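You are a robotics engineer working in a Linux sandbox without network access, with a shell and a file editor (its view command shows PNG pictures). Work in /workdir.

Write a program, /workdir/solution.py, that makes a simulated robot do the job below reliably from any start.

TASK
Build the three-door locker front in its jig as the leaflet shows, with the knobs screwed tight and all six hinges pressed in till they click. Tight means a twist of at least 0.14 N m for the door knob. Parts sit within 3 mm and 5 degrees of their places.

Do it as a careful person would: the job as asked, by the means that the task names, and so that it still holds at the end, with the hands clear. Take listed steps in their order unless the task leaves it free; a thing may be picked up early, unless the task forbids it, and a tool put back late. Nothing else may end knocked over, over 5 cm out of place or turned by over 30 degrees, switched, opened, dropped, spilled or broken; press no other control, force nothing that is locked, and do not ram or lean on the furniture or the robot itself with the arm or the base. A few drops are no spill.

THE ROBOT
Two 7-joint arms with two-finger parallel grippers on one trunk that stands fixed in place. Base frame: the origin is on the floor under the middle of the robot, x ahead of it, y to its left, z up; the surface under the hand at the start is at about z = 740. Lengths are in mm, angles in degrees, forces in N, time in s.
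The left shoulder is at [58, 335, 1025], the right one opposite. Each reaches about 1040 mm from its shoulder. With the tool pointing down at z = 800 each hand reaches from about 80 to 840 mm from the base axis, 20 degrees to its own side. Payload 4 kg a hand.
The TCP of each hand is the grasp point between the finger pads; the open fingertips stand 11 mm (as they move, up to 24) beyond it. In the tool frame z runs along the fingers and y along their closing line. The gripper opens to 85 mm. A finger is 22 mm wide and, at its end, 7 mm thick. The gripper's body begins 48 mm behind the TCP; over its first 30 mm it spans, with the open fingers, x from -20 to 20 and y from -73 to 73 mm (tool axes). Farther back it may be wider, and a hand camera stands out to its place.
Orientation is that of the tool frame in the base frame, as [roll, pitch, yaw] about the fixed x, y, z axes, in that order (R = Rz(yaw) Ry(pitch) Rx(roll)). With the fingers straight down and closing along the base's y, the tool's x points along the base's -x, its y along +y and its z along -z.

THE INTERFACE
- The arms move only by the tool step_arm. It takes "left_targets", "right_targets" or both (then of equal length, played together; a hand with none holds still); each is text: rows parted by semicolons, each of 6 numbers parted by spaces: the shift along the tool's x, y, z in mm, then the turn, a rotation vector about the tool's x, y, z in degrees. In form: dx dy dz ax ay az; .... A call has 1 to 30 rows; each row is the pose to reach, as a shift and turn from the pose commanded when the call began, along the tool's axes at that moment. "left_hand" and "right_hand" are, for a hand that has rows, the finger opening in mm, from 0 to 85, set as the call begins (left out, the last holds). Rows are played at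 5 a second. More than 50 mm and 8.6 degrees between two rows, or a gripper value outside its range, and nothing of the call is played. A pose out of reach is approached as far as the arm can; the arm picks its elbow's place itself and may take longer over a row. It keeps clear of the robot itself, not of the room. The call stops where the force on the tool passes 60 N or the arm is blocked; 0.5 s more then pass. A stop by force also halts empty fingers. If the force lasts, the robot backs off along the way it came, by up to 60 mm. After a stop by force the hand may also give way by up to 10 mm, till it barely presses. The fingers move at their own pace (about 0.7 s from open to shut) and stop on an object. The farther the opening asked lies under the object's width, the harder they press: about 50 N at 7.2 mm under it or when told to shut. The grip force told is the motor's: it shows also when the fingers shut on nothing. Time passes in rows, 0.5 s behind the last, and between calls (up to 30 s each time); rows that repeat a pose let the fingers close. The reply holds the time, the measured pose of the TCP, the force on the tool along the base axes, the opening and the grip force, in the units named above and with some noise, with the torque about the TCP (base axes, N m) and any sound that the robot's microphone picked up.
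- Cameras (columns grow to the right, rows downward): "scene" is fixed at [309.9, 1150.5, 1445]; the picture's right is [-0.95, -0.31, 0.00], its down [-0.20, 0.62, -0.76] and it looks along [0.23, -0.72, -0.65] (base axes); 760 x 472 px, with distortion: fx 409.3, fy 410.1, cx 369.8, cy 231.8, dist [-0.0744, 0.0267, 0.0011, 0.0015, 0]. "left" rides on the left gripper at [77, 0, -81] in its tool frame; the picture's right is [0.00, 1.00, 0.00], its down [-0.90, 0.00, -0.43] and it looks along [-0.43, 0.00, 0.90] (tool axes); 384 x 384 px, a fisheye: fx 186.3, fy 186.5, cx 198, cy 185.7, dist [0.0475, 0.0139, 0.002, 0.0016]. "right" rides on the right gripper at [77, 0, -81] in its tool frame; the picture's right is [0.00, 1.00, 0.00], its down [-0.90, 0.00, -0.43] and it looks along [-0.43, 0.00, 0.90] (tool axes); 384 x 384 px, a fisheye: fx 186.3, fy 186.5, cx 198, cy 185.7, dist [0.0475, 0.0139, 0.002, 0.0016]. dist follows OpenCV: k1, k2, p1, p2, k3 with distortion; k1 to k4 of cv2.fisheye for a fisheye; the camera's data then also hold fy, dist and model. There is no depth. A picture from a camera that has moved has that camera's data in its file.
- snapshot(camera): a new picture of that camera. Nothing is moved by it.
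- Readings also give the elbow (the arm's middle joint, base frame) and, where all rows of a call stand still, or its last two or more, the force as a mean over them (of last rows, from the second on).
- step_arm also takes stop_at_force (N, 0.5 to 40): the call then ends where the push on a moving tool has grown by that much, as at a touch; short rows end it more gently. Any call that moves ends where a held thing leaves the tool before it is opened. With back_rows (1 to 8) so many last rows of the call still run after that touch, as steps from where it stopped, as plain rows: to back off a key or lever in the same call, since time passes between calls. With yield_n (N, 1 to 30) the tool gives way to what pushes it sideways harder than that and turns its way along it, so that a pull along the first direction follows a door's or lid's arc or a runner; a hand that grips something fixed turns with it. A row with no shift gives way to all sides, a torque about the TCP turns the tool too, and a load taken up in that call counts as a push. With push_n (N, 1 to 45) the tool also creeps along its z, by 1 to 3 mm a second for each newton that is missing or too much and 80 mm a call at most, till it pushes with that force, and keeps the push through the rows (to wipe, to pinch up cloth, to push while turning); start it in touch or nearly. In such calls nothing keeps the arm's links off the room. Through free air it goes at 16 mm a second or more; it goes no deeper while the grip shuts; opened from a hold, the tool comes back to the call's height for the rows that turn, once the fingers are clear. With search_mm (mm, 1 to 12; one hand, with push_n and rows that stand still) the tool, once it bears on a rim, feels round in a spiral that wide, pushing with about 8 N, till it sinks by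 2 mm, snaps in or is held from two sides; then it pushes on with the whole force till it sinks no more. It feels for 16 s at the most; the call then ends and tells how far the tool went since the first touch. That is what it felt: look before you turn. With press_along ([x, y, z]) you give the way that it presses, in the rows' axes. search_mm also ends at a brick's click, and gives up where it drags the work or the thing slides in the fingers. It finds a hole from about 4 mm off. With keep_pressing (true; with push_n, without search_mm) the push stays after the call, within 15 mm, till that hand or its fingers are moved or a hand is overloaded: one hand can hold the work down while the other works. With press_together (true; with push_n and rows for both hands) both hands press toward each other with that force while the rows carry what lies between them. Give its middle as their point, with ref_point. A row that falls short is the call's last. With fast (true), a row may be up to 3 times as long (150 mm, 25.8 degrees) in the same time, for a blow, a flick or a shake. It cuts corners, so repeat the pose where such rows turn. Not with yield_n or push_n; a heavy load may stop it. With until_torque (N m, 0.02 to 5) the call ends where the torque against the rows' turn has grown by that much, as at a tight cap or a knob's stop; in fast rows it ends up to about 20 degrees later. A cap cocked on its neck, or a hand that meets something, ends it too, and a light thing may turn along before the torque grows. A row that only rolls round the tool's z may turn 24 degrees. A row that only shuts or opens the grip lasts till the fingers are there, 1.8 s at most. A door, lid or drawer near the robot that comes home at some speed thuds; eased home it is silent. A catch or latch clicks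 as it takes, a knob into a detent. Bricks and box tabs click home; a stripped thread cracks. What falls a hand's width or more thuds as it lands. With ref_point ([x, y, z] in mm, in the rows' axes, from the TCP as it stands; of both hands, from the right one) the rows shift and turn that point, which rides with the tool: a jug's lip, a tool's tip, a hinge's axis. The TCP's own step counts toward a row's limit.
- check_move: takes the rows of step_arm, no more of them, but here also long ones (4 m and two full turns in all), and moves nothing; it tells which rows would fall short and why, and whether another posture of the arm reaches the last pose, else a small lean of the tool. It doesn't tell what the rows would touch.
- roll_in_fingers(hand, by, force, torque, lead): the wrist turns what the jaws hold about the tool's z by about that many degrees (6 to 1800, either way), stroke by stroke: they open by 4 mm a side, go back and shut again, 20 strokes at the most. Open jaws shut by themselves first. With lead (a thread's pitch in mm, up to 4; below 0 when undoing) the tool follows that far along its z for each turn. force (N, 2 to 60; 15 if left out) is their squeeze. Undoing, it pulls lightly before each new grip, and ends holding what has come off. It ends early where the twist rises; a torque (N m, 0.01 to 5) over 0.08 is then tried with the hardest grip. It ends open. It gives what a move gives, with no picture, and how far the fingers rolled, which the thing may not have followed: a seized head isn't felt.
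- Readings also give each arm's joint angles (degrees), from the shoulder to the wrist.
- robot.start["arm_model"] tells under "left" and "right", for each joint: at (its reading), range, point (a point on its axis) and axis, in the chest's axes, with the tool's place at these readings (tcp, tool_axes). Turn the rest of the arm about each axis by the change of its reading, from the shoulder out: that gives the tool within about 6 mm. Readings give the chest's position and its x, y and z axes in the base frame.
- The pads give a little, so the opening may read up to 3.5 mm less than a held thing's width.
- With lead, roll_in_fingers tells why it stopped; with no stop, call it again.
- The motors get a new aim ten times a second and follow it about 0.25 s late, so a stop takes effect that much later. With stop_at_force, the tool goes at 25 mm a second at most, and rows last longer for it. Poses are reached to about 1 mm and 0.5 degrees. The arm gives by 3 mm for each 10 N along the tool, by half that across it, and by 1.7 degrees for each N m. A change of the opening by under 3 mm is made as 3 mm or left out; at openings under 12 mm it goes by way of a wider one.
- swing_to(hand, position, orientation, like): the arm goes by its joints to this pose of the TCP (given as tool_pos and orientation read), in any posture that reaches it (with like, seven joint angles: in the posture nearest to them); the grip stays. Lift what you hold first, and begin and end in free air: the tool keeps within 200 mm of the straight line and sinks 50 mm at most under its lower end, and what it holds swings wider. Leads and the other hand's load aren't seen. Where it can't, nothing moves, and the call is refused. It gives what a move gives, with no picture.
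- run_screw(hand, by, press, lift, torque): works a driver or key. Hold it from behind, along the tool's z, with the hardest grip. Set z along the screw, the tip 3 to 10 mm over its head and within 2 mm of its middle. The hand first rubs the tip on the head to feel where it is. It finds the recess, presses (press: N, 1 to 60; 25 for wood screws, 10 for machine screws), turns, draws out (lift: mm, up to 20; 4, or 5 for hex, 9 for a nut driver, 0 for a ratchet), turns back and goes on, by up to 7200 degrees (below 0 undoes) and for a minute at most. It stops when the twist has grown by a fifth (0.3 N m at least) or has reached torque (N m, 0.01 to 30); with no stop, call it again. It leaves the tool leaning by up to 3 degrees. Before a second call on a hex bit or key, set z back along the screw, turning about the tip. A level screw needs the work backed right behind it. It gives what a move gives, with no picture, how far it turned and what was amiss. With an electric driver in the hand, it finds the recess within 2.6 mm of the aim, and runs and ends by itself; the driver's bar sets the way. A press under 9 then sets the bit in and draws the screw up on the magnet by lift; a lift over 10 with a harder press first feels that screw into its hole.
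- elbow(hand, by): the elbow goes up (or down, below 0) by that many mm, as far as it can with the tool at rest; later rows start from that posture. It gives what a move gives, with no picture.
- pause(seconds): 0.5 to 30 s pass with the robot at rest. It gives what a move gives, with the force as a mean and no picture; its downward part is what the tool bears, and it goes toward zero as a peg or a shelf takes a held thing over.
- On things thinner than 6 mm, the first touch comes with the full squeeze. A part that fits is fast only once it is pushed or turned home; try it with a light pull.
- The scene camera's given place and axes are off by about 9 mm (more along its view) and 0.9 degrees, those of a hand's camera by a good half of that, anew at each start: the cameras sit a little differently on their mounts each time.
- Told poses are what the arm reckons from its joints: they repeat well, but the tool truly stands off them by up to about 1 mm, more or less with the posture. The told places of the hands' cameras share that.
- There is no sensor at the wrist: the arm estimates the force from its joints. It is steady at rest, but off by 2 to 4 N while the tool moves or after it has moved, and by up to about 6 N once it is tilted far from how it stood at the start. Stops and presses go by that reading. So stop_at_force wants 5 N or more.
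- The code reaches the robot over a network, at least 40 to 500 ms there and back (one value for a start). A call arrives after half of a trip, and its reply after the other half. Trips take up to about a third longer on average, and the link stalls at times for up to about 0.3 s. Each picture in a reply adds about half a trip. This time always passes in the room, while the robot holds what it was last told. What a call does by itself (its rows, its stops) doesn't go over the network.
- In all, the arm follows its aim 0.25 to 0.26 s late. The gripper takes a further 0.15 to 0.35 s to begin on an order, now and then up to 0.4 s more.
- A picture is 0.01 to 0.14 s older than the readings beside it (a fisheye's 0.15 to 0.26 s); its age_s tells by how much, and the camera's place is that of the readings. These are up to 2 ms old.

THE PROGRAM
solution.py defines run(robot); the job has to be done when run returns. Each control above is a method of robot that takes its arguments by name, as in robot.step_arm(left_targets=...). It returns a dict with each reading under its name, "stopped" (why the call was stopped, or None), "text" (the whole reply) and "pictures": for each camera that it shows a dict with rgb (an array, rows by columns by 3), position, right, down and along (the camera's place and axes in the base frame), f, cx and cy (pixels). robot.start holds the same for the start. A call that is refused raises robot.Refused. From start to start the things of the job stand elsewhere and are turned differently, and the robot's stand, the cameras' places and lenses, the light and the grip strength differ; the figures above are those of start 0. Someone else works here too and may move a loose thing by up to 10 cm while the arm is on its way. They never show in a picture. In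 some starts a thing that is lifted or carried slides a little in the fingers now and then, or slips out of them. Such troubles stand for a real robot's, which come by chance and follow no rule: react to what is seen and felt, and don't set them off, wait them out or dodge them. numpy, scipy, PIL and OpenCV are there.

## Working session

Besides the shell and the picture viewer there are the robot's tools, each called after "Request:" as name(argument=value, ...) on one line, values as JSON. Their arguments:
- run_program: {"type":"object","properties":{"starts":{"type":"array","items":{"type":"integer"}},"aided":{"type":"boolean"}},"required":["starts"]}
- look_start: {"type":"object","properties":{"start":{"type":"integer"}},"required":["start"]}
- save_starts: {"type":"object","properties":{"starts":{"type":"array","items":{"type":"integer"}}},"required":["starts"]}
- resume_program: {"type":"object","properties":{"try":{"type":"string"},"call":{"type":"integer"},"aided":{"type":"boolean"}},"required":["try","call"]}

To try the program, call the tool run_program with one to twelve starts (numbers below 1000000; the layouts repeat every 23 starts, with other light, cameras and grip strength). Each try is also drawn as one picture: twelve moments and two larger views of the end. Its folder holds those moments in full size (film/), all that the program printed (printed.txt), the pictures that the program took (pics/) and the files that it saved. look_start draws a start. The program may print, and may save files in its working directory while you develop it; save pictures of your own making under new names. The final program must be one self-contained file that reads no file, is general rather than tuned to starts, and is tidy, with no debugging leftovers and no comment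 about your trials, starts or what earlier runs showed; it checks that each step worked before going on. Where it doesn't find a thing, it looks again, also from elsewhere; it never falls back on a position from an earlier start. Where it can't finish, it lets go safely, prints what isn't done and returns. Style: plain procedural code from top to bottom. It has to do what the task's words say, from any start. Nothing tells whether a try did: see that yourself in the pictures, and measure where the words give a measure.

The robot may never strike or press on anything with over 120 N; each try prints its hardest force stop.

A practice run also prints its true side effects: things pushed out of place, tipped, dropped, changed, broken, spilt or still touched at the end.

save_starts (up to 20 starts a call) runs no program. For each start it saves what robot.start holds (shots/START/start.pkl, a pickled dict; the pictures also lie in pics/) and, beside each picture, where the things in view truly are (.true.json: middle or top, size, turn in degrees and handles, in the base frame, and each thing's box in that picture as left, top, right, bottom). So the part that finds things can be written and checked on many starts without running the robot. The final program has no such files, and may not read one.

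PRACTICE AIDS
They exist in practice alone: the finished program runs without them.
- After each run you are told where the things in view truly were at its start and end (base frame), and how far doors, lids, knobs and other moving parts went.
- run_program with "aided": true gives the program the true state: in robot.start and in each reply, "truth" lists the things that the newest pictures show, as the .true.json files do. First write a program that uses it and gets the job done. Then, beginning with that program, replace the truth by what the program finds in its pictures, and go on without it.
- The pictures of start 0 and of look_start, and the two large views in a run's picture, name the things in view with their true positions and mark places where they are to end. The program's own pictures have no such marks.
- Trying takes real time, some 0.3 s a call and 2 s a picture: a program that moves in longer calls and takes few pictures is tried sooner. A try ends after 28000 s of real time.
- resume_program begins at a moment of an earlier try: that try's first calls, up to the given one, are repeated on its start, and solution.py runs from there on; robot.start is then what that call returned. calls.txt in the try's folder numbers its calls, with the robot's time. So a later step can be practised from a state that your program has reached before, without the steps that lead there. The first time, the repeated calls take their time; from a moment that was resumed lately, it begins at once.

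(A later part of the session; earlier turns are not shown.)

```bash
cd /workdir && ls && wc -l src/*.py && cat src/10_core.py src/20_camera.py
```

```text
dev
m.png
m2.png
pics
runs
shots
solution.py
src
start0
tab.py
  233 src/10_core.py
  271 src/20_camera.py
   68 src/30_shapes.py
  181 src/40_find.py
   63 src/45_tumbled.py
  303 src/50_plan.py
  210 src/60_handle.py
  117 src/70_survey.py
  241 src/80_build.py
 1687 total
"""Builds the three-door locker front: rails, stiles, doors, knobs, hinges.

Lengths are in mm and angles in degrees. A pose is a 4 x 4 matrix in the base frame. A part's
frame lies in the middle of its top face, with z up and y along its length.
"""
from itertools import islice, product

import cv2
import numpy as np
from scipy.ndimage import gaussian_filter1d, map_coordinates, spline_filter
from scipy.optimize import least_squares, linear_sum_assignment
from scipy.spatial.transform import Rotation

HANDS = ("left", "right")
SIDE = {"left": 1, "right": -1}
SHOULDER = {"left": np.array([58.0, 335, 1025]), "right": np.array([58.0, -335, 1025])}
UPPER_ARM, FOREARM, WRIST_TO_TCP = 421, 314, 310
REACH = (262, 729)                      # of the wrist from the shoulder
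TABLE = 740.0
UP = np.array([0.0, 0, 1])

state = {}


class Trouble(Exception):
    """A step did not work out; the caller may try it again."""


# ------------------------------------------------------------------------------------ geometry

def turn(vector):
    return Rotation.from_rotvec(np.asarray(vector, float), degrees=True).as_matrix()


def frame(position=(0, 0, 0), axes=None):
    pose = np.eye(4)
    pose[:3, 3] = position
    if axes is not None:
        pose[:3, :3] = axes
    return pose


def level(x, y, z, yaw=0.0):
    return frame((x, y, z), turn((0, 0, yaw)))


def inv(pose):
    return np.linalg.inv(pose)


def carried(pose, points):
    return np.asarray(points, float) @ pose[:3, :3].T + pose[:3, 3]


def shifted(pose, dx=0.0, dy=0.0, dz=0.0):
    return frame((dx, dy, dz)) @ pose


def nudged(pose, six):
    """The pose shifted and turned along its own axes."""
    return pose @ frame(six[:3], turn(six[3:6]))


def between(start, end):
    """The shift and turn that lead from one pose to another, along the first one's axes."""
    step = inv(start) @ end
    return np.r_[step[:3, 3], Rotation.from_matrix(step[:3, :3]).as_rotvec(degrees=True)]


def yaw_of(pose):
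    return np.degrees(np.arctan2(pose[1, 0] - pose[0, 1], pose[0, 0] + pose[1, 1]))


def tilt_of(pose):
    return np.degrees(np.arccos(np.clip(pose[2, 2], -1, 1)))


def flattened(pose, z):
    return level(pose[0, 3], pose[1, 3], z, yaw_of(pose))


def gap(first, second):
    return float(np.hypot(*(first[:2, 3] - second[:2, 3])))


def heading(angle):
    return np.array([np.cos(np.radians(angle)), np.sin(np.radians(angle))])


def best_of(results):
    """Of pairs of a pose and its score, the one with the highest score."""
    return max(results, key=lambda result: result[1])


def wrap(angle, period=360):
    return (angle + period / 2) % period - period / 2


# -------------------------------------------------------------------------------------- motion

FINGERS_DOWN = np.diag([-1.0, 1, -1])


def tool_pose(position, yaw, pitch=0.0, roll=0.0):
    """At yaw 0 the camera is on the robot's side; pitch points the fingers to the camera's side."""
    return frame(position, turn((0, 0, yaw)) @ turn((roll, pitch, 0)) @ FINGERS_DOWN)


def wrist_from_shoulder(hand, pose):
    return pose[:3, 3] - WRIST_TO_TCP * pose[:3, 2] - SHOULDER[hand]


def wrist_twist(hand, pose, near=180):
    """The wrist's twist, which runs from 0 to 360 between its stops, and the yaw that goes with it."""
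    arm = wrist_from_shoulder(hand, pose)
    bearing = np.degrees(np.arctan2(arm[1], arm[0]))
    twist = near + wrap(SIDE[hand] * (yaw_of(pose[:3, :3] @ FINGERS_DOWN) - bearing) - near)
    return twist, bearing + SIDE[hand] * twist


def tool_angles(hand, pose, near=180):
    yaw = wrist_twist(hand, pose, near)[1]
    roll, pitch, _ = Rotation.from_matrix(turn((0, 0, -yaw)) @ pose[:3, :3] @ FINGERS_DOWN).as_rotvec(degrees=True)
    return np.array([yaw, pitch, roll])


def wrist_bend(hand, pose):
    """How far the tool is bent down from the forearm's line, with the elbow up."""
    arm = wrist_from_shoulder(hand, pose)
    span, outward = np.linalg.norm(arm), arm[:2] / np.hypot(*arm[:2])
    at_wrist = np.arccos(np.clip((span ** 2 + FOREARM ** 2 - UPPER_ARM ** 2) / (2 * span * FOREARM), -1, 1))
    return np.degrees(np.arcsin(arm[2] / span) - at_wrist - np.arctan2(pose[2, 2], pose[:2, 2] @ outward))


def reaches(hand, pose, spare=0):
    arm = wrist_from_shoulder(hand, pose)
    return (REACH[0] + spare <= np.linalg.norm(arm) <= REACH[1] - spare and arm[0] > 60
            and 4 < wrist_bend(hand, pose) < 112 and abs(wrist_twist(hand, pose)[0] - 180) <= 155 - spare)


def within_reach(hand, pose):
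    """The pose, shifted level toward or away from the shoulder as far as the reach demands.

    It also keeps the upper arm from standing upright, where the shoulder would flip over.
    """
    arm = wrist_from_shoulder(hand, pose)
    near, far = np.sqrt(np.maximum(np.square((REACH[0] + 1, REACH[1] - 1)) - arm[2] ** 2, 1))
    near = max(near, np.sqrt(max(FOREARM ** 2 - (UPPER_ARM - arm[2]) ** 2, 0)) + 30)
    radius = np.hypot(*arm[:2])
    return shifted(pose, *(arm[:2] * (np.clip(radius, near, far) / radius - 1)))


def tip_length(opening):
    """How far the fingertips stand beyond the TCP."""
    return float(np.interp(opening, (0, 15, 30, 45, 60, 72, 85), (24.3, 24.3, 23.5, 21.9, 19, 15.7, 11)))


def order(control, **arguments):
    try:
        reply = getattr(state["robot"], control)(**arguments)
    except state["robot"].Refused as refusal:
        raise Trouble(f"{control} was refused: {refusal}")
    if "left_tool_pos" in reply:
        state["reading"] = reply
    state["heard"] += "".join(line for line in reply["text"].splitlines() if line.startswith("heard"))
    return reply


def read(hand, name):
    return np.array(state["reading"][f"{hand}_{name}"], float)


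def tool(hand):
    axes = Rotation.from_euler("xyz", read(hand, "orientation"), degrees=True).as_matrix()
    return frame(read(hand, "tool_pos"), axes)


def play(hand, poses, opening=None, **options):
    """Runs through the poses, which count from where the tool is now. Returns the reply."""
    start = tool(hand)
    options[f"{hand}_targets"] = ";".join(" ".join(f"{v:.3f}" for v in between(start, p)) for p in poses)
    if opening is not None:
        options[f"{hand}_hand"] = float(np.clip(opening, 0, 85))
    return order("step_arm", **options)


def path(hand, goals, pace):
    """Poses on straight ways from goal to goal that keep the wrist between its stops."""
    poses, start = [], tool(hand)
    angles = tool_angles(hand, start, 180 - read(hand, "joint angles")[6])
    for goal in goals:
        span, swing = goal[:3, 3] - start[:3, 3], tool_angles(hand, goal) - angles
        count = int(max(1, np.ceil(np.linalg.norm(span) / pace), np.ceil(np.linalg.norm(swing) / min(8, pace / 4))))
        poses += [within_reach(hand, tool_pose(start[:3, 3] + share * span, *(angles + share * swing)))
                  for share in np.arange(1, count) / count] + [goal]
        start, angles = goal, angles + swing
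    return poses


def move(hand, *goals, opening=None, pace=40, hold=0, within=4.0):
    """Goes through free air by way of the goals; raises Trouble if the tool does not get there."""
    poses, corrections = path(hand, goals, pace) + [goals[-1]] * hold, 2
    while poses:
        count = len(poses) if len(poses) <= 30 else 24
        turned = [np.linalg.norm(between(tool(hand), p)[3:]) > 165 for p in poses[:count]]
        count = turned.index(True) if any(turned) else count
        stopped = play(hand, poses[:count], opening)["stopped"]
        aim, poses, opening = poses[count - 1], poses[count:], None
        miss = between(tool(hand), aim)
        miss = max(np.linalg.norm(miss[:3]), 2.5 * np.linalg.norm(miss[3:]))
        if stopped or miss > (45 if corrections else 6):
            raise Trouble(f"the {hand} hand did not get where it was sent ({stopped or 'out of reach'})")
        if corrections and miss > (6 if poses else within):
            poses, corrections = path(hand, [aim], pace) + [aim] + poses, corrections - 1


def set_fingers(hand, opening):
    play(hand, [tool(hand)], opening)


def feel(hand, goal, force=7, pace=3.0):
    """Goes slowly straight to the goal. Returns whether a touch ended the move."""
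    start = tool(hand)
    step = between(start, goal)
    count = int(np.clip(np.ceil(np.linalg.norm(step[:3]) / pace), 1, 30))
    rows = [nudged(start, step * k / count) for k in range(1, count + 1)]
    return bool(play(hand, rows, stop_at_force=force)["stopped"])


def push(hand, force, rows, **options):
    """Presses straight down while the tool runs through the rows."""
    return play(hand, rows, push_n=force, press_along=[float(v) for v in -tool(hand)[2, :3]], **options)


# ------------------------------------------------------------------------------------- cameras

CAMERA_MOUNT = frame((77, 0, -81), np.array([[0, -0.9026, -0.4305], [1, 0, 0], [0, -0.4305, 0.9026]]))


def box_points(x, y, z, step):
    sides = [np.linspace(a, b, int(np.ceil(abs(b - a) / step)) + 1) for a, b in (x, y, z)]
    return np.stack(np.meshgrid(*sides), -1).reshape(-1, 3)


def gripper_boxes(opening):
    """Finger pads, finger links and palm, as ranges along the tool's axes."""
    tip, half = tip_length(opening), opening / 2
    boxes = [((-38, 38), (-42, 42), (-140, -52))]
    for s in (1, -1):
        boxes.append(((-11, 11), (s * half, s * (half + 8)), (tip - 36, tip)))
        boxes.append(((-15, 15), (s * max(half - 6, 0), s * (half + 31)), (tip - 58, tip - 36)))
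        boxes.append(((-20, 20), (0, s * (52 + half / 2)), (-78, tip - 58)))
    return boxes


def camera_of(view, offset=None):
    """The camera's pose, from the tool's pose and the calibrated offset of its mount."""
    return nudged(view["tool"] @ CAMERA_MOUNT, state["mount"][view["hand"]] if offset is None else offset)


def pixels(view, points, camera=None):
    q = carried(inv(camera_of(view) if camera is None else camera), points)
    radius = np.maximum(np.hypot(q[..., 0], q[..., 1]), 1e-9)
    angle = np.arctan2(radius, q[..., 2])
    scale = angle * np.polyval(np.r_[view["dist"][3::-1], 1], angle * angle) / radius
    return np.stack([view["cx"] + view["f"] * q[..., 0] * scale, view["cy"] + view["fy"] * q[..., 1] * scale], -1)


def clear_pixels(view):
    """Mask of the pixels that show the scene rather than the lens rim, the gripper or its load."""
    calibrated = state["mount"][view["hand"]].any()
    if view.get("masked") != (calibrated, len(view["hidden"])):
        mask = np.zeros(view["rgb"].shape[:2], np.uint8)
        cv2.circle(mask, (int(view["cx"]), int(view["cy"])), int(view["f"] * 1.12), 1, -1)
        for points in view["hidden"]:
            outline = cv2.convexHull(pixels(view, points).astype(np.float32))
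            cv2.fillConvexPoly(mask, outline.round().astype(np.int32), 0)
        margin = np.ones((5, 5) if calibrated else (31, 31), np.uint8)
        view.update(mask=cv2.erode(mask, margin, borderValue=0), masked=(calibrated, len(view["hidden"])))
    return view["mask"]


def picture(hand):
    """A picture from the hand's camera. The hand must have stood still for two rows."""
    view = dict(order("snapshot", camera=hand)["pictures"][hand])
    hidden = [carried(tool(hand), box_points(*box, 12)) for box in gripper_boxes(float(read(hand, "width")))]
    view.update(hand=hand, tool=tool(hand), hidden=hidden)
    return view


def log_colours(view):
    logs = np.log(cv2.GaussianBlur(view["rgb"].astype(np.float32), (0, 0), 0.7) + 2)
    cast = state["cast"][view["hand"]]
    return logs[..., 0] - logs[..., 1] - cast[0], logs[..., 1] - logs[..., 2] - cast[1], logs[..., 1]


def ground_light(view):
    """The logarithm of the bench's brightness in this picture."""
    if "ground" not in view:
        red, yellow, light = log_colours(view)
        plain = (clear_pixels(view) > 0) & (yellow > 0.06) & (yellow < 0.36) & (light > 3.7)
        ground = np.r_[light[plain & (red < -0.07)], light[plain & (red > 0.13) & (light < 5.05)] + 0.22]
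        view["ground"] = np.median(ground) if len(ground) > 1500 else 4.7
    return view["ground"]


def balance_white(views):
    """Takes out a camera's colour cast, by the green of the bench."""
    red, yellow, light = np.concatenate([np.array(log_colours(view))[:, clear_pixels(view) > 0] for view in views], 1)
    green = (red < -0.05) & (yellow > 0) & (yellow < 0.4) & (light > 3.7)
    if green.sum() > 3000:
        state["cast"][views[0]["hand"]] += (np.median(red[green]) + 0.19, np.median(yellow[green]) - 0.2)


def exposure(view):
    return np.exp(1.6 * (ground_light(view) - 4.7))


def ramp(value, low, high):
    return np.clip((value - low) / (high - low), 0, 1)


def colour_maps(view):
    """Per pixel, from 0 to 1: how well it passes for bench, jig, door, pine or a black part."""
    if "maps" not in view:
        red, yellow, light = log_colours(view)
        light = light - ground_light(view)
        orange = ramp(yellow, 0.38, 0.5) * ramp(red, 0.12, 0.22) * ramp(light, -0.7, -0.4)
        dim = ramp(light, -0.9, -0.7) * ramp(light, 0.5, 0.35)
        neutral = ramp(red, -0.13, -0.07) * ramp(red + yellow + np.minimum(light + 0.85, 0) / 2, 0.37, 0.3)
        view["maps"] = {
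            "green": ramp(red, 0, -0.06) * dim,
            "brown": ramp(red, 0.05, 0.11) * dim * (1 - orange),
            "orange": orange,
            "pale": ramp(light, 0.2, 0.4) * ramp(red, -0.09, -0.04) * ramp(yellow, 0.5, 0.4),
            "black": np.float32(ramp(light, -0.25, -0.5) * neutral),
        }
    return view["maps"]


def grid_points(area, z, cell):
    xs, ys = np.arange(area[0], area[1], cell), np.arange(area[2], area[3], cell)
    return np.stack(np.broadcast_arrays(xs[:, None], ys[None, :], z), -1)


def sample(image, where):
    where = where.astype(np.float32)
    return cv2.remap(image.astype(np.float32), where[..., 0], where[..., 1], cv2.INTER_LINEAR)


def top_view(views, colours, points):
    """Colour maps added up on a level grid, each place taken from the steepest views of it."""
    total, weights = 0, 1e-12
    for view in views:
        where = pixels(view, points)
        ray = camera_of(view)[:3, 3] - points
        distance = np.linalg.norm(ray, axis=-1)
        weight = (sample(clear_pixels(view), where) > 0.99) * (ray[..., 2] / distance) ** 16 * (300 / distance) ** 3
        total = total + weight * sample(sum(colour_maps(view)[colour] for colour in colours), where)
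        weights = weights + weight
    return np.minimum(total / weights, 1).astype(np.float32)


def rectangle_kernel(size, yaw, cell, rim):
    """Weights that average a turned rectangle and take off the average of a rim around it."""
    half = int(np.hypot(size[0] / 2 + rim[1], size[1] / 2 + rim[1]) / cell) + 1
    x, y = np.meshgrid(*[np.arange(-half, half + 1) * cell] * 2, indexing="ij")
    c, s = heading(yaw)
    out_x, out_y = abs(c * x + s * y) - size[0] / 2, abs(c * y - s * x) - size[1] / 2
    inside = np.maximum(out_x, out_y) < -1
    sides = (out_x > rim[0]) & (out_x < rim[1]) & (out_y < 0)
    ends = (out_y > rim[0]) & (out_y < rim[1]) & (out_x < 0)
    return (inside / inside.sum() - 0.6 * sides / sides.sum() - 0.4 * ends / ends.sum()).astype(np.float32)


def find_rectangles(image, points, size, yaws, count, least, rim=(3, 13)):
    """Poses and scores of the best separate rectangles of this size in a top view."""
    cell = points[1, 0, 0] - points[0, 0, 0]
    best, best_yaw = np.full(image.shape, -1.0), np.zeros(image.shape)
    for yaw in yaws:
        score = cv2.filter2D(image, -1, rectangle_kernel(size, yaw, cell, rim), borderType=cv2.BORDER_CONSTANT)
        best_yaw[score > best] = yaw
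        best = np.maximum(best, score)
    found = []
    while len(found) < count and best.max() > least:
        at = np.unravel_index(np.argmax(best), best.shape)
        pose = level(*points[at], best_yaw[at])
        found.append((pose, best[at]))
        local = carried(inv(pose), points)
        best[(abs(local[..., 0]) < size[0] * 0.9) & (abs(local[..., 1]) < size[1] * 0.8)] = -1
    return found


# -------------------------------------------------------------------------------- edge fitting
# An outline is an array of rows: a point on an edge, the edge's outward normal, +1 if the inside
# is the brighter side or -1 if it is the darker one, and a group (along y, along x, or round).

def straight_edge(start, end, sign=1):
    """The outside lies to the right of the way from start to end."""
    start, end = np.array(start, float), np.array(end, float)
    length = np.linalg.norm(end - start)
    dx, dy = (end - start) / length
    places = np.linspace(2, length - 2, max(int(length / 3), 4))
    return np.array([[start[0] + s * dx, start[1] + s * dy, 0, dy, -dx, 0, sign, round(abs(dx))] for s in places])


def box_edges(x, y, sign=1):
    corners = [(x[0], y[0]), (x[1], y[0]), (x[1], y[1]), (x[0], y[1])]
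    return np.vstack([straight_edge(corners[k], corners[(k + 1) % 4], sign) for k in range(4)])


def round_edges(centres, radius, sign, count=12):
    normals = heading(np.arange(count) * 360 / count).T
    return np.array([[x + radius * a, y + radius * b, 0, a, b, 0, sign, 2] for x, y in centres for a, b in normals])


def edges_toward(outline, eye):
    """Leaves out the straight edges whose side face the eye sees, as their place is ambiguous."""
    return outline[(outline[:, 7] == 2) | (((outline[:, :3] - eye) * outline[:, 3:6]).sum(1) > -3)]


def edge_slopes(view, shape, outline, pose, span, camera):
    """Slope of the picture across each edge point, for offsets of up to span mm.

    Returns the offsets, the slopes, the points' pixels and their pixel step for 1 mm outward.
    """
    points, normals = carried(pose, outline[:, :3]), outline[:, 3:6] @ pose[:3, :3].T
    at = pixels(view, points, camera)
    tangent = pixels(view, points + np.cross(pose[:3, 2], normals) * 0.5, camera) - at
    tangent /= np.linalg.norm(tangent, axis=1, keepdims=True)
    step = (pixels(view, points + normals * 0.5, camera) - at) * 2
    step -= tangent * (step * tangent).sum(1, keepdims=True)
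    offsets = np.arange(-span - 1.6, span + 1.61, 0.2)
    where = at[:, None] + step[:, None] * offsets[None, :, None]
    if shape["mix"] not in view:
        view[shape["mix"]] = spline_filter((view["rgb"] / 255) ** 1.6 @ shape["mix"] / exposure(view), mode="nearest")
    profiles = map_coordinates(view[shape["mix"]], [where[..., 1], where[..., 0]], mode="nearest", prefilter=False)
    slopes = -gaussian_filter1d(profiles, 2.0, order=1, axis=1) * outline[:, 6:7] / 0.2
    slopes /= np.maximum(np.linalg.norm(step, axis=1, keepdims=True), 0.3)
    slopes[sample(clear_pixels(view), where)[:, 8:-8].min(1) < 0.99] = np.nan
    return offsets[7:-7], slopes[:, 7:-7], at, step


def edge_points(view, shape, pose, span, camera):
    """The outline's rows that are in sight, those that are found, their pixels and normals."""
    eye = carried(inv(pose), camera[:3, 3])
    outline = edges_toward(shape["outline"], eye)
    outline = outline[np.hypot(*(outline[:, :2] - eye[:2]).T) < 1.9 * eye[2]]
    if not len(outline):
        return outline, outline, np.zeros((0, 2)), np.zeros((0, 2))
    offsets, slopes, at, step = edge_slopes(view, shape, outline, pose, span, camera)
    in_sight = ~np.isnan(slopes[:, 0])
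    slopes = np.nan_to_num(slopes)
    peak = 1 + np.argmax(slopes[:, 1:-1] * np.exp(-0.5 * (offsets[1:-1] / span) ** 2), 1)
    rows = np.arange(len(outline))
    for _ in range(3):
        rising = np.sign(slopes[rows, peak + 1] - slopes[rows, peak - 1]).astype(int)
        peak = np.clip(peak + rising * (slopes[rows, peak + rising] > slopes[rows, peak]), 1, len(offsets) - 2)
    a, b, c = slopes[rows, peak - 1], slopes[rows, peak], slopes[rows, peak + 1]
    found = in_sight & (b > shape["faint"]) & (b >= a) & (b >= c)
    offset = offsets[peak] + 0.1 * (a - c) / np.minimum(a - 2 * b + c, -1e-9)
    normal = step / np.linalg.norm(step, axis=1, keepdims=True)
    return outline[in_sight], outline[found], (at + step * offset[:, None])[found], normal[found]


def fit(views, shape, pose, spread, spans=(7, 3.5, 2, 1.5), pivot=np.eye(4), mount=False):
    """Fits a shape's outline to the views.

    spread holds how far the pose may be off along and about the axes of the pivot, a frame on the
    part (0 where it is certain). Returns the pose and the share of the outline in sight that
    agrees with it; its worst group counts most. With mount, the camera is calibrated on the way.
    """
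    hand = views[0]["hand"]
    spread = np.r_[spread, 0.3, (10, 10, 10, 1.5, 1.5, 1.5) if mount else np.zeros(6)]
    free = spread > 0
    values = np.zeros(13)

    def unpack(trial):
        full = np.zeros(13)
        full[free] = trial
        cameras = [camera_of(view, state["mount"][hand] + full[7:] if mount else None) for view in views]
        return nudged(pose @ pivot, full) @ inv(pivot), full[6], cameras

    def errors(trial):
        placed, swell, cameras = unpack(trial)
        return np.concatenate([((pixels(view, carried(placed, rows[:, :3]), camera) - at) * normal).sum(1)
                               + swell * rows[:, 6] for view, camera, (_, rows, at, normal) in zip(views, cameras, seen)])

    def residuals(trial):
        error = errors(trial) / max(0.5, span / 4)
        return np.r_[np.sign(error) * np.sqrt(np.log1p(error ** 2)), trial / spread[free]]

    for span in spans:
        placed, _, cameras = unpack(values[free])
        seen = [edge_points(view, shape, placed, span, camera) for view, camera in zip(views, cameras)]
        if sum(len(found[1]) for found in seen) < 8:
            return pose, 0.0
        values[free] = least_squares(residuals, values[free], x_scale=spread[free], max_nfev=15, ftol=1e-4).x
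    in_sight, found = (np.concatenate([rows[k][:, 7] for rows in seen]) for k in (0, 1))
    agreeing = found[abs(errors(values[free])) < 0.8]
    shares = [((agreeing == group).sum() + 0.5) / ((in_sight == group).sum() + 1) for group in set(shape["outline"][:, 7])]
    if mount:
        state["mount"][hand] = state["mount"][hand] + values[7:]
    return unpack(values[free])[0], float(np.mean(shares) + min(shares)) / 2
```

```bash
cd /workdir && cat src/30_shapes.py src/40_find.py
```

```text
# --------------------------------------------------------------------------------------- parts

BOARD = TABLE + 9                       # top of the jig's board
FRAME_TOP = BOARD + 18
BLOCK_TOP, TRAY_TOP = TABLE + 22, TABLE + 14
BENCH = (-288, 462, -685, 685)          # the bench top around the jig's middle
RAIL_X = 93                             # the rails' middles, to both sides of the jig's middle
NOTCHES = (-294, -98, 98, 294)
BAYS = (-196, 0, 196)
HINGE_Y = (-48, 48)                     # from a door's middle
RAIL_HOLE_X, DOOR_HOLE_X, STUD_X = -7, 62.7, -45.5

RAIL_ENDS = np.r_[-337, [y + side for y in NOTCHES for side in (-18.3, 18.3)], 337].reshape(-1, 2)
RAIL_EDGES = np.vstack([box_edges((-18, 18), y) for y in RAIL_ENDS])
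RAIL_HOLES = round_edges([(RAIL_HOLE_X, bay + y) for bay in BAYS for y in HINGE_Y], 3.8, -1)
DOOR_EDGES = box_edges((-73.5, 73.5), (-78.5, 78.5))
DOOR_HOLES = round_edges([(DOOR_HOLE_X, y) for y in HINGE_Y], 3.8, -1)
JIG_EDGES = box_edges((-127.5, 127.5), (-355, 355))
HINGE_EDGES = box_edges((-21, 21), (-15, 15), -1)

# depth and rise reach from a part's frame down to its foot and up to its top; turns are the yaws
# at which it fits alike; mix weighs red, green and blue so that its edges stand out.
PINE = dict(colour="pale", mix=(0.5, 0.3, 0.2), faint=0.015, depth=18, rise=0)
BLACK = dict(colour="black", mix=(0.2, 0.6, 0.2), faint=0.006)
SHAPES = {
    "door": dict(colour="orange", mix=(1, 0, -0.6), faint=0.012, depth=18, rise=0, size=(147, 157), count=3,
                 mix_aloft=(1, -0.6, -0.9), turns=(0,), outline=np.vstack([DOOR_EDGES, DOOR_HOLES])),
    "drilled rail": dict(PINE, size=(36, 674), count=1, turns=(0,), outline=np.vstack([RAIL_EDGES, RAIL_HOLES])),
    "plain rail": dict(PINE, size=(36, 674), count=1, turns=(0, 180), outline=RAIL_EDGES),
    "stile": dict(PINE, size=(36, 222), count=4, turns=(0, 180), outline=box_edges((-18, 18), (-111, 111))),
    "hinge": dict(BLACK, depth=11, rise=8, size=(42, 32), count=6, turns=(0, 180), outline=np.vstack([
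        HINGE_EDGES[(abs(HINGE_EDGES[:, 0]) > 9) & (np.hypot(*HINGE_EDGES[:, :2].T) < 23.5)],
        round_edges([(-11.5, 0), (11.5, 0)], 3.5, 1)])),
    "knob": dict(BLACK, depth=20, rise=6, size=(30, 30), count=3, turns=range(0, 360, 30),
                 outline=round_edges([(0, 0)], 15, -1, 36)),
}
JIG = dict(mix=(1, -1, 0), faint=0.003, size=(255, 710),
           outline=JIG_EDGES[(abs(JIG_EDGES[:, 1]) < 300) | (abs(JIG_EDGES[:, 0]) < 55)])
NOTCH_EDGES = np.vstack([box_edges((-18, 18), y) for y in ((-42, -18.3), (18.3, 42))])
NOTCH_EDGES[abs(NOTCH_EDGES[:, 1]) < 19, 7] = 2
NOTCH = dict(PINE, outline=NOTCH_EDGES[abs(NOTCH_EDGES[:, 1]) < 41])
HOLE = dict(mix=(0.7, 0.3, 0), faint=0.015, outline=round_edges([(0, 0)], 3.8, -1, 20))
BARE_DOOR = dict(SHAPES["door"], outline=DOOR_EDGES)
LEAFLET_FOOT = dict(mix=(1, -0.7, 0), faint=0.01, outline=np.array([[0, y, 0, -1, 0, 0, 1, 2] for y in range(-190, 191, 5)]))


def aloft(shape):
    """The shape as it stands out best over the pine frame."""
    return dict(shape, mix=shape.get("mix_aloft", shape["mix"]))


def rings(*sections, x=0.0):
    """Points on level circles, each given by its radius and its height."""
    return np.array([(x + r * a, r * b, z) for r, z in sections for a, b in heading(np.arange(0, 360, 24)).T])


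# The small parts as convex pieces from the foot up, black (1) or bright (0), and the turns from
# upright in which they come to rest after a fall.
PIECES = {
    "knob": [(rings((9.5, -20), (7, -3)), 1), (rings((15, -3), (15, 5), (11, 6)), 1)],
    "hinge": [*[(rings((2.5, -11), (3.3, -9), (3.3, -2), x=x), 0) for x in (-11.5, 11.5)],
              (np.vstack([box_points((-x, x), (-y, y), (-2, 0), 50) for x, y in ((21, 13), (19, 15))]), 1),
              *[(rings((3.3, 0), x=x), 0) for x in (-11.5, 11.5)],
              (rings((4, -16), (4, 16))[:, (0, 2, 1)] + 4 * UP, 1)],
}
RESTS = {"knob": ((0, 0, 0), (0, 72, 0), (0, 180, 0)), "hinge": ((0, 0, 0), (33, 0, 0), (88, 0, 0), (0, 160, 0))}


# ------------------------------------------------------------------------------ finding things
# A solid is the pose of a top face and its size; it fills all the room below that face.

def solids(without=None):
    """The bench, the trunk, the jig with its pockets, the other fixtures and the parts."""
    found = [(level(0, 0, TABLE), (9000, 9000)), (level(0, 0, 1300), (290, 600))]
    if "jig" in state:
        found.append((state["jig"], JIG["size"]))
        found += [(state["jig"] @ level(x, y, 11), (69, 38)) for x in (-RAIL_X, RAIL_X) for y in (-336, 336)]
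    found += state["fixtures"]
    for part in state["parts"]:
        if part is not without:
            shape = SHAPES[part["kind"]]
            top = (part["pose"] @ level(0, 0, shape["rise"]), shape["size"])
            found.append((frame(part["pose"][:3, 3] + 20 * UP), (46, 46)) if tumbled(part) else top)
            if part["kind"] == "door":
                found.append((part["pose"] @ level(STUD_X, 0, 11), (12, 12)))
    return found


def tumbled(part):
    return part["kind"] in PIECES and tilt_of(part["pose"]) > 8


def loose(kind):
    return [part for part in state["parts"] if part["kind"] == kind and not part["placed"]]


def outside(points, pose, size):
    """How far the points lie beside a rectangle; below 0 where they are over it."""
    return (abs(carried(inv(pose), points)[..., :2]) - np.array(size) / 2).max(-1)


def clearance(points, obstacles):
    frames = np.linalg.inv([pose for pose, _ in obstacles])
    local = points @ frames[:, :3, :3].transpose(0, 2, 1) + frames[:, None, :3, 3]
    beside = abs(local[..., :2]) - np.array([size for _, size in obstacles])[:, None] / 2
    return float(np.maximum(beside.max(-1), local[..., 2]).min())


def without_small_parts(views, but=None):
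    """The views with the known knobs and hinges masked."""
    pieces = [carried(part["pose"], points) for part in state["parts"] if part is not but
              for points, _ in PIECES.get(part["kind"], ())]
    return [dict(view, hidden=view["hidden"] + pieces) for view in views]


def bench_grid(z):
    x, y = state["jig"][:2, 3]
    return grid_points(np.array(BENCH) + (x, x, y, y), z, 3)


def steepest(views, pose):
    """The views that show this place, the closest and steepest first."""
    def slant(view):
        ray = camera_of(view)[:3, 3] - pose[:3, 3]
        return np.hypot(*ray[:2]) / ray[2] + np.linalg.norm(ray) / 400

    return sorted((view for view in views if sample(clear_pixels(view), pixels(view, pose[None, None, :3, 3])) > 0), key=slant)


def floor_under(pose, without=None):
    return max(float(top[2, 3]) for top, size in solids(without)
               if top[2, 3] < FRAME_TOP + 5 and tilt_of(top) < 10 and outside(pose[:3, 3], top, size) < 0)


def resting_heights(kind, pose, without=None):
    """The heights at which a part may lie flat here: a door also on a block, a hinge also in holes."""
    floor = floor_under(pose, without)
    heights = [floor + SHAPES[kind]["depth"]] + [floor + 2] * (kind == "hinge" and floor > BOARD)
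    return [BLOCK_TOP + 18] * (kind == "door" and floor == TABLE) + sorted(heights, key=lambda z: abs(z - pose[2, 3]))


def uncovered(kind, pose):
    """The shape with only so much of its outline as no leaning door lies over."""
    outline = SHAPES[kind]["outline"]
    for door in loose("door") if kind != "door" else ():
        if tilt_of(door["pose"]) > 2:
            outline = outline[outside(carried(pose, outline[:, :3]), door["pose"], SHAPES["door"]["size"]) > 6]
    return dict(SHAPES[kind], outline=outline)


def measure(views, kind, pose, heights):
    """Fits a part that lies flat at one of the heights, or else a wooden one that leans on something."""
    shape, best, best_share = uncovered(kind, pose), pose, -1.0
    for z in heights:
        for spans in ((6, 3, 2, 1.5), (14, 7, 3.5, 2, 1.5)):
            flat, share = fit(views, shape, flattened(pose, z), (8, 8, 0, 0, 0, 4 * (kind != "knob")), spans)
            if share > best_share + (0.15 if z != heights[0] else 0):
                best, best_share = flat, share
            if best_share > 0.8:
                return best, best_share
    if kind not in PIECES:
        leaning, share = fit(views, aloft(shape), pose, (10, 10, 15, 8, 8, 4), (12, 7, 3.5, 2, 1.5))
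        if share > max(best_share + 0.15, 0.7) and (tilt_of(leaning) > 3.5 or abs(leaning[2, 3] - best[2, 3]) > 4):
            return leaning, share
    return best, best_share


def recognise(views, kind, rough):
    """Fits a part near a rough pose, whichever way round it lies."""
    guesses = [level(0, 0, 0, yaw) for yaw in {"door": (0, 90, 180, 270), "drilled rail": (0, 180)}.get(kind, (0,))]
    guesses += [level(0, y, 0) for y in (-20, 20) if kind == "stile"]
    return best_of(measure(views, kind, rough @ guess, resting_heights(kind, rough)) for guess in guesses)


def missing(kind):
    return SHAPES[kind]["count"] - sum(part["kind"] == kind for part in state["parts"])


def add_part(kind, pose):
    if missing(kind) and all(gap(pose, part["pose"]) > 18 for part in state["parts"] if part["kind"] == kind):
        state["parts"].append({"kind": kind, "pose": pose, "placed": False, "lost": False})


def candidates(views, kind):
    """Rough poses and scores of patches that have a part's colour and size and are no known part."""
    shape = SHAPES[kind]
    points = bench_grid(BLOCK_TOP + 18 if kind == "door" else TABLE + 18)
    image = top_view(without_small_parts(views), [shape["colour"]], points)
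    for part in state["parts"]:
        if SHAPES[part["kind"]]["colour"] == shape["colour"] != "black":
            image[outside(points, part["pose"], SHAPES[part["kind"]]["size"]) < 4] = 0
    image[:5] *= kind not in PIECES                     # the dark stand shows past the bench's edge
    leaflet = carried(inv(state["leaflet"]), points)
    image[(leaflet[..., 0] > 0) & (abs(leaflet[..., 1]) < 215 + leaflet[..., 0] * (kind in PIECES) / 4)] = 0
    yaws = np.arange(-90, 90, min(1000 / shape["size"][1], 15))
    return find_rectangles(image, points, shape["size"], yaws, missing(kind) + 2, 0.3)


def find(views, kind):
    """Notes the missing parts of this kind that the views show beyond doubt."""
    found = []
    for rough, score in candidates(views, kind) if missing(kind) else ():
        pose, share = rough, 0
        for view in steepest(views, rough)[:3]:
            if share < 0.8:
                pose, share = best_of([(pose, share), recognise([view], kind, rough)])
        found.append((pose, (2 * share + score) / 3))
    for pose, share in sorted(found, key=lambda result: -result[1]):
        note("found", kind, pose[:3, 3], yaw_of(pose), tilt_of(pose), share) if missing(kind) else None
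        if share > 0.72:
            add_part(kind, pose)


def find_fixtures(views):
    """Notes the hinge tray and the blocks that have no door on them."""
    for z, size, colours, count in ((TRAY_TOP, (126, 164), ["brown", "black"], 1), (BLOCK_TOP, (84, 84), ["brown"], 3)):
        points = bench_grid(z)
        image = top_view(views, colours, points)
        for top, known in solids()[2:]:
            image[outside(points, top, known) < 6] = 0
        state["fixtures"] += [(pose, size) for pose, _ in find_rectangles(image, points, size, range(-90, 90, 3), count, 0.65)]


def find_leaflet(views):
    """Notes the leaflet, which leans back from its foot behind the jig."""
    points = bench_grid(TABLE + 8)
    ahead = carried(inv(state["jig"]), points)[..., 0]
    image = (1 - top_view(views, ["green"], points)) * (ahead > 170) * ramp(ahead, 900, 200)
    for part in state["parts"]:
        image[outside(points, part["pose"], SHAPES[part["kind"]]["size"]) < 8] = 0
    foot = find_rectangles(image, points, (40, 420), np.arange(-8, 8.1, 1), 1, 0.3, rim=(2, 12))
    state["leaflet"] = state["jig"] @ level(215, 0, -12)
    if foot:
        rough = flattened(foot[0][0], TABLE) @ level(-24, 0, 0)
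        state["leaflet"] = fit(steepest(views, rough)[:2], LEAFLET_FOOT, rough, (20, 0, 0, 0, 0, 5), (24, 12, 5, 2))[0]
    face = state["leaflet"] @ frame(axes=turn((0, -60, 0))) @ level(150, 0, 2)
    state["fixtures"].append((face, (320, 440 if foot else 600)))


def take_stock(views):
    state["leaflet"] = state["jig"] @ level(BENCH[1], 0, 0)
    find_fixtures(views)
    for kind in ("door", "drilled rail", "plain rail", "stile"):
        find(views, kind)
    find_leaflet(views)
    for kind in ("stile", "hinge", "knob"):
        find(views, kind)
```

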